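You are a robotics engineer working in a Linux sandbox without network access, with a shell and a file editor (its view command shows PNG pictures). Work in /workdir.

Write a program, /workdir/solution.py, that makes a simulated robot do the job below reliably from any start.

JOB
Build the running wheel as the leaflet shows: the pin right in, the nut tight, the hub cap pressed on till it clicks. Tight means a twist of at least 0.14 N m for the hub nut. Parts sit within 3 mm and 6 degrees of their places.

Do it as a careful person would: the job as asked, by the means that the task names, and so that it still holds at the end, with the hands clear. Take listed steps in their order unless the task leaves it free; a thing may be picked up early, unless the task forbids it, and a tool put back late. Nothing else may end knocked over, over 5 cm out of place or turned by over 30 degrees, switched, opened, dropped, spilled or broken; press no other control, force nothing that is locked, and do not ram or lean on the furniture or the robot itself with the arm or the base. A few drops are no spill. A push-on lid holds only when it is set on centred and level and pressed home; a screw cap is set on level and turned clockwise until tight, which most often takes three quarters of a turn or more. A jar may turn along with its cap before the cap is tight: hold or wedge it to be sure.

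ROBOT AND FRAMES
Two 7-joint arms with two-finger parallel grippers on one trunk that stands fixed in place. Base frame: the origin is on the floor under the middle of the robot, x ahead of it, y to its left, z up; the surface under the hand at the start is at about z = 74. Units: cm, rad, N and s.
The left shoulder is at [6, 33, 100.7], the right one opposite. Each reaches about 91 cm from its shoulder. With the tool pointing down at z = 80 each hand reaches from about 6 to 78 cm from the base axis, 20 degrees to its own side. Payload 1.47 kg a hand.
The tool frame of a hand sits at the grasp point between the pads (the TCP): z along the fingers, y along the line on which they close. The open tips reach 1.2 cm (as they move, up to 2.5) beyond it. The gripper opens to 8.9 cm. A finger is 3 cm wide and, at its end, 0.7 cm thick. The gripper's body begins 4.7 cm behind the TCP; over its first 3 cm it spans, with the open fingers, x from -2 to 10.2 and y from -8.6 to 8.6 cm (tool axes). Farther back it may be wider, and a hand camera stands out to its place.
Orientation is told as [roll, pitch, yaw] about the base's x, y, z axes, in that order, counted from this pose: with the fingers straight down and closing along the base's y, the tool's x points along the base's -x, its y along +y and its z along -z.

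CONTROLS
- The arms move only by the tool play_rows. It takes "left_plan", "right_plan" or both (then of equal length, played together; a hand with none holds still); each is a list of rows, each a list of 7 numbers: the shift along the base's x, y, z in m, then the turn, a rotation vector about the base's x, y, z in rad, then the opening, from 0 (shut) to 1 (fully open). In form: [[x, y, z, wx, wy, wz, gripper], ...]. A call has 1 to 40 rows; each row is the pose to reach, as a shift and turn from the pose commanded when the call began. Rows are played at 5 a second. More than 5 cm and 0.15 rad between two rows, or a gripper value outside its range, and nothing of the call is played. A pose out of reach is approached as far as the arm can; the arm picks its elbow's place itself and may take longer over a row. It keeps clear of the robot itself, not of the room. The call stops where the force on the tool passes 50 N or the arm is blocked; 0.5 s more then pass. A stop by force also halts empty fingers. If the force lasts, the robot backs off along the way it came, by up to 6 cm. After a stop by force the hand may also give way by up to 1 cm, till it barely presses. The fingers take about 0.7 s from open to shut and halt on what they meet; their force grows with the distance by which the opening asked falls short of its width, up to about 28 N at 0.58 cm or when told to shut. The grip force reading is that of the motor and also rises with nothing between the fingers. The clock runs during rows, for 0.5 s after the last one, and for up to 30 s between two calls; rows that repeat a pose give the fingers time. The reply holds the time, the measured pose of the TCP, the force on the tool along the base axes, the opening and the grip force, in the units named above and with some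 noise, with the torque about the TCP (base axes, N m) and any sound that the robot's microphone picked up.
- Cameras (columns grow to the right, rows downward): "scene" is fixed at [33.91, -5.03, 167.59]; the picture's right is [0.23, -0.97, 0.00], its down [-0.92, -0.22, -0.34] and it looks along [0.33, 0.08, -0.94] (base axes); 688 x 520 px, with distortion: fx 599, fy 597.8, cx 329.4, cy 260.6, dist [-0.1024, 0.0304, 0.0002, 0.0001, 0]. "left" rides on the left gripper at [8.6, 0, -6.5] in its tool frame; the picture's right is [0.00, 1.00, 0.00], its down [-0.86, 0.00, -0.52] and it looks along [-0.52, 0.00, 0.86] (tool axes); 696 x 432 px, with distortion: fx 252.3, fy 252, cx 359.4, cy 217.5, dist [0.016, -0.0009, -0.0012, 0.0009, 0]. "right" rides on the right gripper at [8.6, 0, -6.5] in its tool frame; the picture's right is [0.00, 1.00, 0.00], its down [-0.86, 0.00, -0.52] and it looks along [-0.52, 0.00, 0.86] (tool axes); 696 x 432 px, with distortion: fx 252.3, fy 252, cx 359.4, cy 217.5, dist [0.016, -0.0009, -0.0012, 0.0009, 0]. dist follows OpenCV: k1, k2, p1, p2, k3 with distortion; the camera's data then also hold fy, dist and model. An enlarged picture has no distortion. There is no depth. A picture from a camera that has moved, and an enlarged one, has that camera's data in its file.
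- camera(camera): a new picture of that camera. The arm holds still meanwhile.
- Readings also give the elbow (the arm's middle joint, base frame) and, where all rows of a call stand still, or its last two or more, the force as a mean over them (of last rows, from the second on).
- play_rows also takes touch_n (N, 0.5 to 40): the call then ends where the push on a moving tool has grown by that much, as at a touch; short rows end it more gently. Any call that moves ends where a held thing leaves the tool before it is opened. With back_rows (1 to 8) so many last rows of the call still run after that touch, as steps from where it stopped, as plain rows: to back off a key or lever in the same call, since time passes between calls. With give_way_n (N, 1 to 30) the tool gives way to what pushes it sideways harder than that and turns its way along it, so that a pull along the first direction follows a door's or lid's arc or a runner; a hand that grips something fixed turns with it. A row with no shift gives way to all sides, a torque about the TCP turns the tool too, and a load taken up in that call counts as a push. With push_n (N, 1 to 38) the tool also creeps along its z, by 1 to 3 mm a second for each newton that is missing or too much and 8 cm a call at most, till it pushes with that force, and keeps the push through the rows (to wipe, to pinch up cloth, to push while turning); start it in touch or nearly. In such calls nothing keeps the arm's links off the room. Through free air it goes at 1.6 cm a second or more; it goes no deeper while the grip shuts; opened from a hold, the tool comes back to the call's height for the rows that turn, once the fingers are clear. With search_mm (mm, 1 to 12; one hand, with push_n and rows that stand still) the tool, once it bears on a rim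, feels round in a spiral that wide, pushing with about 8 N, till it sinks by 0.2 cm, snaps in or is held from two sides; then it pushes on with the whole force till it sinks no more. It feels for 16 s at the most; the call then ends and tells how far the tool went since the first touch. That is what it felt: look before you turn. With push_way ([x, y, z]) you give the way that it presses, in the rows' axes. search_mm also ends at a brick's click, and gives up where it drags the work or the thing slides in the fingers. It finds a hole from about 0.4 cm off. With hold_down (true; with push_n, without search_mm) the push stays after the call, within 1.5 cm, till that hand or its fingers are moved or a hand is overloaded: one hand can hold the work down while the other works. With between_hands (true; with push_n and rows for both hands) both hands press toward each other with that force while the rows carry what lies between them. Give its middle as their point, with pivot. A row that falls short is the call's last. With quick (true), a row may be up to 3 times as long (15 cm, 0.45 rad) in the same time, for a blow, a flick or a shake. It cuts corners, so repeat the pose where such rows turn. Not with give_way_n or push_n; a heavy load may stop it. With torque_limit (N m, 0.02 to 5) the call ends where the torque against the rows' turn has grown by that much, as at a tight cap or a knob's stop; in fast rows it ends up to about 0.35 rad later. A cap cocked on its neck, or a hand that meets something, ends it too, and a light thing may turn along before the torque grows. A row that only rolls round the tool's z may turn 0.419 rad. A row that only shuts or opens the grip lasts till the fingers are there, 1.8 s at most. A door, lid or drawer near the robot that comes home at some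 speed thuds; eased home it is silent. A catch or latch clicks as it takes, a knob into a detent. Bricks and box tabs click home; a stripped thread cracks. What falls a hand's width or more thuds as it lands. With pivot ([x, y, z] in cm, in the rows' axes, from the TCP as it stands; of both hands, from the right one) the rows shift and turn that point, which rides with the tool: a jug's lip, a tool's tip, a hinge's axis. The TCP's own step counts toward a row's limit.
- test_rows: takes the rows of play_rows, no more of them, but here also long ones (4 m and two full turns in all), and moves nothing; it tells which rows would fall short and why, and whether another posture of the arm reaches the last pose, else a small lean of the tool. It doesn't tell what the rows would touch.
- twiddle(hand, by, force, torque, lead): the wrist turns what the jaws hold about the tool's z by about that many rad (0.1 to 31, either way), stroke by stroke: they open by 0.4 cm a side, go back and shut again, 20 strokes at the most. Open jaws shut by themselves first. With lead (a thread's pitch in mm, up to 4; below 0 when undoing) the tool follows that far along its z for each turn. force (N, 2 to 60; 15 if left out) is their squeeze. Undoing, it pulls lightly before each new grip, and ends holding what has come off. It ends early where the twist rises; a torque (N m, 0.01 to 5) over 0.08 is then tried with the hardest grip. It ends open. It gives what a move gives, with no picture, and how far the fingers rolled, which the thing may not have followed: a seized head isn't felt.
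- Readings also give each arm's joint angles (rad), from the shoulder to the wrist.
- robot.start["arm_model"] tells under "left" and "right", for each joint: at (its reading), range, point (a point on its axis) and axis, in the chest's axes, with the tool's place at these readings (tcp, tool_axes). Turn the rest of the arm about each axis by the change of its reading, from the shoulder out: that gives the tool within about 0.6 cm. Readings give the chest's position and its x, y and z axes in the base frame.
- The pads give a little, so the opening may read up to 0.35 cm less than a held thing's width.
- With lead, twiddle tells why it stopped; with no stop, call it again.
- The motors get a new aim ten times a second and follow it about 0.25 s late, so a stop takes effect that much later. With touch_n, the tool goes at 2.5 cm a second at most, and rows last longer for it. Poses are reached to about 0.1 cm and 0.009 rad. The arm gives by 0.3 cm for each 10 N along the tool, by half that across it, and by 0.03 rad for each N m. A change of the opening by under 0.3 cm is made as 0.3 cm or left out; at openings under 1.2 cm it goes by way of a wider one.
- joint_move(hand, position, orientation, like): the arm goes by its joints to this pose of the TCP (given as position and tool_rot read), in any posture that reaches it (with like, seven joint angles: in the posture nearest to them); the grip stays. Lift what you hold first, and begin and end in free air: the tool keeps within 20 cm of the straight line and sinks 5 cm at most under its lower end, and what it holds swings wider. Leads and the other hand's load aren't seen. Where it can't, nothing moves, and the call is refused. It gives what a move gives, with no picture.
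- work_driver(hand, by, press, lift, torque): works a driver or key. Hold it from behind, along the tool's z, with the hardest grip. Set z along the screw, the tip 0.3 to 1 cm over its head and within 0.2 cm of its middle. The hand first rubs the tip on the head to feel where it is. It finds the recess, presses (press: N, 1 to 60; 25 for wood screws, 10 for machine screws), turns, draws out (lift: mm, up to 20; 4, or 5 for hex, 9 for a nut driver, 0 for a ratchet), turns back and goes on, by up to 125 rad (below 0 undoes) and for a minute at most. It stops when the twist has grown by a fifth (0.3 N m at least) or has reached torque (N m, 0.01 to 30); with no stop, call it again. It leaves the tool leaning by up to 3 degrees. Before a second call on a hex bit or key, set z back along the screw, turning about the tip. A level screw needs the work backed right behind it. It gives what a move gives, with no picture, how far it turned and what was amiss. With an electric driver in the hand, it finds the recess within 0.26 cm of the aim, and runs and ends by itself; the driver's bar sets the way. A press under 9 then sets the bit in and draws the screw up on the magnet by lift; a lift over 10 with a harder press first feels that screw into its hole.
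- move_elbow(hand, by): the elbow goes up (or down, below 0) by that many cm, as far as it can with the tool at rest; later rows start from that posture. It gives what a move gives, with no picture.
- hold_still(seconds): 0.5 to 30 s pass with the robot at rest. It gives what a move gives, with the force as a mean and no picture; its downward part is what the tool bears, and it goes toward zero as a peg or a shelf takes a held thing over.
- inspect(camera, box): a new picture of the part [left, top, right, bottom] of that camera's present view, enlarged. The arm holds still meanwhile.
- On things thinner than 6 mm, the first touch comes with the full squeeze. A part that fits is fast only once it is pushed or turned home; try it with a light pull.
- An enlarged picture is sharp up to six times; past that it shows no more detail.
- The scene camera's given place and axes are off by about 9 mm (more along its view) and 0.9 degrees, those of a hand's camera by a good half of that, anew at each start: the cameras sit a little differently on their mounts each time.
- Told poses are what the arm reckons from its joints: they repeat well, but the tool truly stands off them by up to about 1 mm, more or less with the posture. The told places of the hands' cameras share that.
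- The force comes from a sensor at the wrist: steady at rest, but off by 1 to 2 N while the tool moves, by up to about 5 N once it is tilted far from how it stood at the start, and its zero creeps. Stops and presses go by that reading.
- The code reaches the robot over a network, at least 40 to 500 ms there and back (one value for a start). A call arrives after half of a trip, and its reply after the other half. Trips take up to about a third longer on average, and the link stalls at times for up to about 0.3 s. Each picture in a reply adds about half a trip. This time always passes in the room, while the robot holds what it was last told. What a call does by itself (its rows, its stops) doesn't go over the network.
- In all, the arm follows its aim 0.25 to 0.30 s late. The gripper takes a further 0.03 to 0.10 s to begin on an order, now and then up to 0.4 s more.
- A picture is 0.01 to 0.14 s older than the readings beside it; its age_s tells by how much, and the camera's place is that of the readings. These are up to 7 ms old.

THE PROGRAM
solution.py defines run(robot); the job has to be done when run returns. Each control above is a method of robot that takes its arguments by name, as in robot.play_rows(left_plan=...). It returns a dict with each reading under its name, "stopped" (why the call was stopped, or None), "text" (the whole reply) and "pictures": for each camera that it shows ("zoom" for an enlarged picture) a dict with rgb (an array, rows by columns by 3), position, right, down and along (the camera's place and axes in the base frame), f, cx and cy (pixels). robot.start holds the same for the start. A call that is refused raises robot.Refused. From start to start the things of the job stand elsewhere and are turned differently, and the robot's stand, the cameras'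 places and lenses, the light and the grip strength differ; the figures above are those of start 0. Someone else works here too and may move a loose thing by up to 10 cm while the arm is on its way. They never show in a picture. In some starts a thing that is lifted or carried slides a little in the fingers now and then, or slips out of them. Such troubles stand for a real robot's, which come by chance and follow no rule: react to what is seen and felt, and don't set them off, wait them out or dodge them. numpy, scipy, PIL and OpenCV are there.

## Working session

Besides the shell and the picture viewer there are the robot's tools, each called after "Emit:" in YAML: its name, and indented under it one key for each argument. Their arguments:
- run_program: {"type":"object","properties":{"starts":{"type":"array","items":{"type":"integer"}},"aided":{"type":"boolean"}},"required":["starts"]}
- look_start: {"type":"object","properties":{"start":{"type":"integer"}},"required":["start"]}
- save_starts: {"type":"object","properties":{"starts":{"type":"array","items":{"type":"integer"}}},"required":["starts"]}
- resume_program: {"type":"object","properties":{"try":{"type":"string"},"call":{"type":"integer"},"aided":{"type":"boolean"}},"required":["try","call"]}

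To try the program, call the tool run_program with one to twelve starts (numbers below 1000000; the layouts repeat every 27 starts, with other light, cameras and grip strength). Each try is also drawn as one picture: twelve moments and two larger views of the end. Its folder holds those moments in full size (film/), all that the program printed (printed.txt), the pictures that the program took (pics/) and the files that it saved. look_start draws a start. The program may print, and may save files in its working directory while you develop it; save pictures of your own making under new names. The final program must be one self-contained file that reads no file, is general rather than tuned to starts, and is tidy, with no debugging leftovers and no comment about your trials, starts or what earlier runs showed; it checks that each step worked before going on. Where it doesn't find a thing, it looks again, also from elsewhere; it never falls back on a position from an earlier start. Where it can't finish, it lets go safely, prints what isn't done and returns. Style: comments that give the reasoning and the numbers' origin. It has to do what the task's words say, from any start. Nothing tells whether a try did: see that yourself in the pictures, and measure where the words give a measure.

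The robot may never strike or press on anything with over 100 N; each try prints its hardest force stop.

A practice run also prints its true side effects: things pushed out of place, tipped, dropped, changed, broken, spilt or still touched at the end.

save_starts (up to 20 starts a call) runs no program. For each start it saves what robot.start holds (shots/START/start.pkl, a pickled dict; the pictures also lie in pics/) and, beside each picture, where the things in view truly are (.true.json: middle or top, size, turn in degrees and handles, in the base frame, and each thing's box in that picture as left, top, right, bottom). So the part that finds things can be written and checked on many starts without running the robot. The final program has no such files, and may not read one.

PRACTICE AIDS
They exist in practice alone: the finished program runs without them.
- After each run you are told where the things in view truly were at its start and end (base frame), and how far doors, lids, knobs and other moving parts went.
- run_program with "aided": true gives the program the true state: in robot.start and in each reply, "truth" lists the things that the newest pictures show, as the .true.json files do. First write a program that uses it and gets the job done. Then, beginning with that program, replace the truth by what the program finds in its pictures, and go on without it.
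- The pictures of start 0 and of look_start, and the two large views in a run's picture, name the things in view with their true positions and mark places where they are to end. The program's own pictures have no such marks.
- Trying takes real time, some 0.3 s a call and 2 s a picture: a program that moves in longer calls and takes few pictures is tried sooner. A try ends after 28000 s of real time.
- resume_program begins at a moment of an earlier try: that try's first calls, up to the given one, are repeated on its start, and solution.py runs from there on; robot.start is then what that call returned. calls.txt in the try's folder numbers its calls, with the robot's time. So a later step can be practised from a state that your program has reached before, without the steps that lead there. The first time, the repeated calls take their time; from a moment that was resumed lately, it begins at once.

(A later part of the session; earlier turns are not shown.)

```bash
cd /workdir; wc -l src/*; cat src/40_handle.py
```

```text
    86 src/10_math.py
   159 src/20_vision.py
   191 src/25_shapes.py
    60 src/27_colour.py
    84 src/28_poses.py
   205 src/30_arm.py
   289 src/35_bench.py
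   328 src/40_handle.py
   487 src/50_build.py
    56 src/60_run.py
  1945 total


# ---------------------------------------------------------------- picking up and putting down

# A grip: what it costs, the tool's axes, the point between the pads, how far the fingertips reach past
# that point, and the width there.
Grip = collections.namedtuple("Grip", "cost R point depth width")

LEANS = np.arange(-25, 51)      # the camera and the hand's box allow these near the table
UPWARD = np.array([leaning(0, lean)[2] for lean in LEANS])      # which way is up at each, in the tool frame


def off_centre(yaw):
    """The cost of a heading: nothing where the wrist is in the middle of its range."""
    return abs((yaw + 160) % 360 - 180) / 10


def squared(load):
    """A load, in the tool frame, once the pads have centred it and turned it square to themselves."""
    if abs(load.R[1, 2]) > 0.7:     # the upright, held by its axle
        return load
    square = frame(Y, load.R[:, 2] * [1, 0, 1])
    return load.at(load.p * [1, 0, 1], square @ turn(Z, 180 * (load.R[1, 1] < 0)))


def fitting_grips(thing):
    """Grips from which a part can go straight to its place."""
    if thing.name == "upright":
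        # 3 cm below the axle, leaning 10 degrees so that the hand's body clears the axle's tip.
        if angle(thing.R[:, 0], -Z) < 50:
            yield Grip(0, thing.R @ turn(Y, -10) @ LEVEL, thing.point(0, 0, 9.4), 0.15, 3.6)
    elif thing.name == "pin":
        # By the head, leaning back over it: at the socket the hand then keeps clear of upright and left hand.
        axis = thing.R[:, 2]
        level = frame(np.cross(axis, Z), -across(Z, axis))
        for lean, along, depth in itertools.product((26, 22), (0.3, 0, -0.3), (0.4, 0.25, 0.1, 0)):
            yield Grip(26 - lean - 10 * along - 40 * depth, level @ turn(Y, -lean),
                       thing.p - along * axis, depth, 1.6)
    elif angle(thing.R[:, 2], Z) < (100 if thing.name == "drum" else 30):
        # Along the axis, as deep as may be, but short of the face that a nut, cap or drum is to seat with.
        height, width, deepest = {"washer": (0, 2.57, 0.5), "spacer": (0, 1.59, 0.5), "bearing": (0, 2.18, 0.6),
                                  "nut": (0, 2.9, 0.5), "cap": (0, 1.78, 0.4), "drum": (1, 3.34, 0.45)}[thing.name]
        # Parts that slide on with no force may be held a little askew, which adds to the arm's reach.
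        leans = (0, 5, 9) if thing.name in ("washer", "spacer") else (0,)
        for yaw, lean, depth in itertools.product(range(-180, 180, 10), leans, np.arange(deepest, 0.05, -0.13)):
            yield Grip(off_centre(yaw) + 3 * lean + 60 * (deepest - depth),
                       frame(-turn(Z, yaw) @ Y, -thing.R[:, 2]) @ turn(Y, lean), thing.point(0, 0, height), depth, width)


def moving_grips(thing):
    """Grips good enough to move a part to a better place, standing it up on the way if need be."""
    if thing.name in ("drum", "upright"):
        yield from fitting_grips(thing)
        if thing.name == "upright" and angle(thing.R[:, 0], -Z) < 50:       # from above, anywhere along its bar
            for yaw, lean, height in itertools.product((0, 180), (0, 20, -20), (8, 6, 4, 2)):
                yield Grip(1 + abs(lean) / 4 + abs(height - 8), thing.R @ turn(X, yaw) @ turn(Y, lean) @ LEVEL,
                           thing.point(0, 0, height), 0.3, 3.6)
        elif thing.name == "upright" and abs(thing.R[2, 1]) > 0.75:         # on its side: by the axle, to turn that up
            for way, lean, x, depth in itertools.product((1, -1), range(-25, 51, 5), (-3.2, -4), (0.5, 0.35, 0.2)):
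                R = leaning(heading(way * thing.R[:, 0]), lean)
                tilt = np.degrees(np.arccos(np.max(UPWARD @ -R.T @ thing.R[:, 0])))
                yield Grip(tilt + 5 / depth, R, thing.point(x, 0, AXLE_HEIGHT), depth, 0.8)
        return
    if thing.name == "pin":
        axis = thing.R[:, 2]
        for side, along, lean in itertools.product((1, -1), (2.8, 3.6, 4.4, 5.2, 0), (0, 15)):
            for depth in (0.3, 0.2, 0.1) if along else (0.5, 0.3):
                yaw = heading(side * axis)
                yield Grip(off_centre(yaw) + lean + 3 * abs(along - 2) - 40 * depth + 30 * (depth < 0.2),
                           leaning(yaw, lean), thing.p - along * axis, depth, 0.6 if along else 1.6)
        return
    top, tube = thing.R[:, 2], thing.solids[0]
    if 30 < angle(top, Z) < 150:    # on its side, it has to be held past its middle
        yaws, point, depths, needed = (heading(top), heading(-top)), thing.p, (0.55, 0.42, 0.3, 0.2, 0.12), 8
    else:
        point = thing.point(0, 0, tube.heights[int(top[2] > 0)])
        yaws, depths, needed = range(-180, 180, 20), (1, 0.75, 0.55, 0.4, 0.27), 16
    for yaw, lean in itertools.product(yaws, range(-35, 51, 5) if angle(top, Z) > 7 else range(-27, 55, 9)):
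        R = leaning(yaw, lean)
        # Held nearer to a finger's corner, a part can be taken from beside an edge, and deeper if the finger leans.
        for aside, depth in itertools.product((0, 0.35, 0.7, 1.05), depths):
            # Of a tilted part, the lower side of the rim is the one that has to come between the pads.
            middle = point + np.sign(lean + 0.5) * aside * R[:, 0] - tube.radii[0] * abs(top @ R[:, 1]) * Z
            doubt = max(righting(thing.within(middle + depth * R[:, 2], R))[1], 28)
            yield Grip(off_centre(yaw) + 0.3 * abs(lean) + doubt ** 2 / 12 + 8 * aside + needed / depth,
                       R, middle, depth, 2 * tube.radii[0])


def righting(part):
    """The lean at which to let go of a round part, told from the fingertips, and the doubt that it will then
    stand. Up to a tilt of about 45 degrees it rocks onto its base, unless the finger's lower corner holds
    it so high that it bounces."""
    cosine, tube = np.clip(UPWARD @ part.R[:, 2], -1, 1), part.solids[0]
    fall = (1.45 * np.abs(UPWARD[:, 0]) + UPWARD @ part.p
            - tube.radii[0] * np.sqrt(1 - cosine ** 2) + tube.heights[0] * np.abs(cosine))
    tilt = np.degrees(np.arccos(cosine))
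    doubt = tilt + np.maximum(fall, 0) * np.where(tilt < 60, 60, 15)
    return LEANS[np.argmin(doubt)], doubt.min()


class Hands(Bench):
    def plan_grip(self, arm, thing, grips):
        """The cheapest grip that is free and in reach, with the tool's place for it and the opening to come in
        with; or None. Close quarters cost extra, since they leave less room for error."""
        obstacles = [other for other in self.obstacles(arm, thing) if other.distance(thing.p) < 30]
        options = [(grip.cost + extra, k, grip, gap, margin) for k, grip in enumerate(grips)
                   for extra, gap, margin in ((0, 1.4, 0.35), (25, 0.7, 0.12))]
        reached = {}

        def free(points):
            for k, other in enumerate(obstacles):
                if other.distance(points).min() < 0.06:
                    obstacles.insert(0, obstacles.pop(k))       # it is likely to block the next grip as well
                    return False
            return True

        @functools.cache
        def widened(width, gap, margin):
            skin = np.concatenate([arm.skin(width), arm.skin(width + gap)])
            return skin + margin * np.sign(skin) * [1, 1, 0]

        for _, _, grip, gap, margin in sorted(options):
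            p = grip.point + (grip.depth - fingertips(grip.width)) * grip.R[:, 2]
            key, back, skin = grip.R.round(3).tobytes(), 7 * grip.R[:, 2], widened(grip.width, gap, margin) @ grip.R.T
            if sum(norm(p - place) < 1 and norm(rotvec(grip.R @ R.T)) < 0.2 for place, R in self.missed) > 1:
                continue        # what has failed twice is not tried a third time
            if reached.get(key, True) and all(free(p - k * back + skin) for k in (0, 0.2, 0.5, 1)):
                reached[key] = all(arm.posture(place, grip.R) is not None for place in (p, p - back))
                if reached[key]:
                    dbg('grip', thing.name, 'z', grip.R[:, 2], 'y', grip.R[:, 1], 'depth', grip.depth, 'gap', gap)  #DBG
                    return grip, p, grip.width + gap
        return None

    def take(self, arm, thing, plan):
        """Grip a thing and lift it. It is looked at once more from just above: that takes out the arm's own
        error in this posture, and shows whether it still lies there."""
        grip, p, opening = plan
        R, width = grip.R, grip.width
        self.missed.append((p, R))      # till it has proved good
        self.use(arm)
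        arm.jaws(opening)
        self.go(arm, p - 7 * R[:, 2], R)
        middle, size, _ = close_up(thing)
        view = arm.zoom(middle, 0.8 * size)
        seen, share = thing.fit([view], [0.4, 0.4, 0.02, 0, 0, 1.5], self.neighbours(thing), sweep=[0.5, 0.5, 0],
                                clear=CLEAR)
        dbg_found('above', seen, share)  #DBG
        if share < FAIR:
            raise Trouble("the %s is not where it was" % thing.name)
        change = seen.R @ thing.R.T
        p, R = seen.p + change @ (p - thing.p), change @ R
        self.update(thing, seen)
        arm.move(p - 3.5 * R[:, 2], R)
        if arm.settle(p, R, 0.06, step=1, touch_n=8)["stopped"] and norm(arm.p - p) > 0.25:
            arm.move(p - 7 * R[:, 2], R)
            raise Trouble("the fingers met something on the way to the %s" % thing.name)
        low = clearance(p + 0.25 * R[:, 2] + arm.skin(width) @ R.T, self.fixed[:2] + self.built()[:1]) < 0
        if low and (grip.depth < 0.2 or thing.name == "washer"):
            # A thin thing needs the fingertips right down beside it, and close by, lest they flick it away.
            arm.jaws(width + 0.5)
            arm.shift(0.45 * R[:, 2], 0.1, touch_n=2.5)
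        arm.jaws(0, 2)
        if not -0.45 < arm.opening - width < 0.2:
            if arm.opening > 0.2:       # shut fingers may stand on top of it, and they reach out as they open
                arm.jaws(opening)
            arm.move(p - 7 * R[:, 2], R)
            raise Trouble("the fingers did not close on the %s" % thing.name)
        self.update(seen)
        arm.load = squared(seen.within(arm.p, arm.R))
        # Straight up, unless the wheel hangs over it; then back along the way the hand came.
        column = arm.p + arm.skin() @ arm.R.T + np.arange(1, 9)[:, None, None] * Z
        way = Z if clearance(column, self.obstacles(arm)) > 0 else unit(0.1 * Z - R[:, 2])
        arm.shift(1.5 * way, 0.5)
        arm.shift(6.5 * way, 2)
        self.check_load(arm)
        self.missed.pop()

    def sight_load(self, arm, view=None, flips=()):
        """See how the load sits in the fingers now; False if it is not made out. The pads fix it across them,
        but it may have slid along them or turned about the line between them. One picture hardly tells how
        far away it is, so a slide is taken to be either downhill or along the fingers."""
        held, pads = arm.held(), arm.p + (fingertips(arm.opening) - 0.5) * arm.R[:, 2]
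        # Where to aim, the picture's size, the longest slide looked for, and the slack at right angles to it.
        middle, size, longest, aside = {"upright": ((-2, 0, 7), 17, 5, 0.2), "pin": ((0, 0, -3), 9, 1.4, 0.1),
                                        "drum": ((0, 0, 1.6), 20, 1, 0.03)}.get(held.name, ((0, 0, 0), 4.5, 1.2, 0.02))
        view, fits = view or arm.zoom(held.point(*middle), size), []
        if arm.opening < 0.2:
            self.lost(arm)
        ways = [arm.R[:, 2]] * (angle(arm.R[:, 2], -Z) > 20) + [-Z]
        slides = itertools.product((0, 4, -4, 9, -9, 16, -16, *flips), ways, [longest / 2 + 0.4])
        for tilt, way, slide in [(0, -Z, 0), *slides]:
            axes = frame(arm.R[:, 1], across(way, arm.R[:, 1]))
            start = held.within(pads, np.eye(3)).carried(pads + max(slide - 0.8, 0) * axes[:, 2], turn(arm.R[:, 1], tilt))
            seen, share = start.fit([view], [aside, 0.03, 0.1 + slide, 0.3, 4, 0.3], self.built()[1:2], about=pads,
                                    axes=axes, sweep=[0, 0, slide] if slide else None, clear=CLEAR * bool(flips))
            # Unmoved is likelier, and a small part's tilt shows too little to be believed lightly.
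            share += 0.05 * (not slide) - 0.05 / size * min(angle(seen.R[:, 2], held.R[:, 2]), PEN)
            fits.append((seen.merit([view], share), share, seen))
            _, share, seen = max(fits, key=lambda fit: fit[0])
            if share > 0.8 and way[2] == -1:
                break
        dbg_load(arm, seen, share, len(fits))  #DBG
        if share > SURE:
            arm.load = seen.within(arm.p, arm.R)
        return share > SURE

    def check_load(self, arm, view=None):
        if not self.sight_load(arm, view):
            name = arm.load.name
            self.set_down(arm)
            raise Trouble("the %s sat badly in the fingers" % name)

    def fallen(self, thing):
        """What has fallen is looked for first below the place where it was."""
        place = close_up(thing)[0] * [1, 1, 0] + (TABLE_Z + PATCH[thing.name][2]) * Z
        self.things.insert(0, rough_pose(thing, place, unit(across(thing.R[:, 2], Z) + 1e-3 * X)))
        raise Trouble("the %s has fallen" % thing.name)

    def lost(self, arm):
        thing, arm.load = arm.held(), None
        self.fallen(thing)

    def free_spots(self, radius):
        """Bare places on the table between the robot and the board, nearest to the right hand's work first."""
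        edge = self.board.point(-14.5, 0, 0)
        spots = [np.array([edge[0] - radius - gap, edge[1] + y, TABLE_Z])
                 for y in ((3, 6, 9, 12) if radius > 9 else (-14, -19, -9, -24, -4, 3)) for gap in (0.6, 3, 6)]
        room, taken = Tube(radius + 0.3, (0.1, 4)).skin(0.5), self.things + self.fixed[1:] + self.built()
        return [spot for spot in spots if clearance(spot + room, taken) > 0]

    def set_down(self, arm):
        """Put the load down on a free spot: a round part as near upright as the hand can turn it, the pin level."""
        load = arm.load
        if load.name == "pin":
            lean = LEANS[np.argmin(np.abs(UPWARD @ load.R[:, 2] - 0.07))]      # its head is the thicker end
        elif load.name == "upright":
            lean = LEANS[np.argmin(UPWARD @ load.R[:, 0])]
        else:
            lean = righting(load.at(load.p - fingertips(arm.opening) * Z))[0]
        # The upright is to point away from the robot, as it did in its cradle.
        ahead = -heading(leaning(0, lean) @ load.R[:, 2]) if load.name == "upright" else 0
        spots = self.free_spots({"drum": 9.5, "upright": 8, "pin": 7.5}.get(load.name, 5))
        for spot, yaw in itertools.product(spots, (0, 40, -40, 90, -90, 140, -140, 180)):
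            R = leaning(ahead + yaw, lean)
            skin = arm.skin() @ R.T
            p = spot - R @ close_up(load)[0] * [1, 1, 0] - Z * (skin[:, 2].min() - 0.05)
            if (clearance(p + skin, self.obstacles(arm, TABLE)) > (0.3 if load.name == "drum" else 0.8)
                    and all(arm.posture(p + rise * Z, R) is not None for rise in (0, 7))):
                try:
                    self.go(arm, p + 7 * Z, R)
                except NoWay:
                    continue
                arm.move(p + 1.2 * Z, R)
                arm.move(p, R, step=0.25, touch_n=4)
                self.things.insert(0, arm.held())
                arm.load = None
                arm.jaws(arm.opening + 1.2, 4)
                arm.shift(7 * Z, 2)
                return
        raise Trouble("there is no free spot for the %s" % load.name)

    def relocate(self, thing):
        grips = list(moving_grips(thing))
        first = self.nearer(thing.p)
        for arm in first, first, self.left if first is self.right else self.right:
            self.use(arm)
            plan = self.plan_grip(arm, thing, grips)
            if plan:
                self.take(arm, thing, plan)
                return self.set_down(arm)
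            self.let_go()
        self.nudge(first, thing)

    def nudge(self, arm, thing):
        """Shove a thing that no grip can get at 3 cm into the open and, by choice, nearer: with the flat of the
        shut fingers, or with their edge as they lean over it."""
        self.use(arm)
        obstacles = [other for other in self.obstacles(arm, thing) if other.distance(thing.p) < 30]
        middle = thing.point(0, 0, {"upright": 12, "drum": 3.1}.get(thing.name, 0))
        radius = 1.8 if thing.name == "upright" else thing.solids[0].radii[0]
        around, skin = circle(radius + 2, -0.4)[:, 0], arm.skin(0)
        beyond = (middle - arm.points[0]) * [1, 1, 0]
        beyond *= max(0, 1 - 60 / norm(beyond))       # the hand stands straight up to 60 cm from the shoulder

        def crowding(way):
            places = middle + np.array([1, 2, 3])[:, None, None] * way + around
            return sum(np.count_nonzero(other.distance(places) < 0) for other in obstacles) + 3 * beyond @ way

        ways = sorted((turn(Z, yaw) @ X for yaw in range(0, 360, 15)), key=crowding)
        for way, lean, side, rise in itertools.product(ways, (0, 25, 45, 58), (90, -90, 180), (-0.3, -0.08, 0.3)):
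            R = leaning(heading(way) + side, lean)
            toe = R @ [-1.45 * (lean > 0), 0, fingertips(0)]        # the fingers' lowest point
            starts = (middle - gap * way + rise * Z - toe for gap in radius + np.arange(0.2, 4, 0.2))
            p = next((p for p in starts if thing.distance(p + skin @ R.T).min() > 0.3), None)
            if p is None or thing.distance(p + 0.8 * way + skin @ R.T).min() > -0.05:      # it would pass over it
                continue
            path = [p + 2.2 * Z - 5 * R[:, 2], p + 2.2 * Z, p, p + 1.7 * way, p + 3.4 * way, p + 3 * way + 2.2 * Z]
            if (all(clearance(place + skin @ R.T, obstacles) > 0.1 for place in path)
                    and all(arm.posture(place, R) is not None for place in path[::2])):
                dbg('nudge', thing.name, way, lean, side, rise)  #DBG
                arm.jaws(0)
                self.go(arm, path[0], R)
                arm.move(path[1], R)
                if not arm.settle(p, R, 0.06, step=0.5, touch_n=5)["stopped"]:
                    arm.shift(3.4 * way, 0.2, touch_n=8)
                    self.update(thing, thing.at(thing.p + 3 * way))
                arm.shift(2.2 * Z - 0.4 * way, 1)
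                arm.shift(-5 * R[:, 2], 2)
                arm.jaws(4)
                return
        self.update(thing)
        self.things.append(thing)       # if it is one of two alike, the other now comes first
        raise Trouble("neither hand can get at the %s" % thing.name)

    def recover(self):
        """After a failed step: note what has left the fingers, and draw the hands back into free air."""
        if self.holding and self.left.opening < 3:
            self.let_go()
        for arm in [self.right] + [self.left] * (not self.holding):
            if arm.load is not None and arm.opening < 0.2:
                with contextlib.suppress(Trouble):
                    self.lost(arm)
            if arm.load is None and arm.opening < 0.2 or clearance(arm.p + arm.skin() @ arm.R.T, self.obstacles(arm)) < 2:
                arm.shift(-7 * arm.R[:, 2] if arm.load is None or arm.R[2, 2] > -0.3 else 6 * Z, 1, touch_n=15)
            if arm.load is None and arm.opening < 0.2:
                arm.jaws(4)
        if self.left.load is not None:
            self.set_down(self.left)
```

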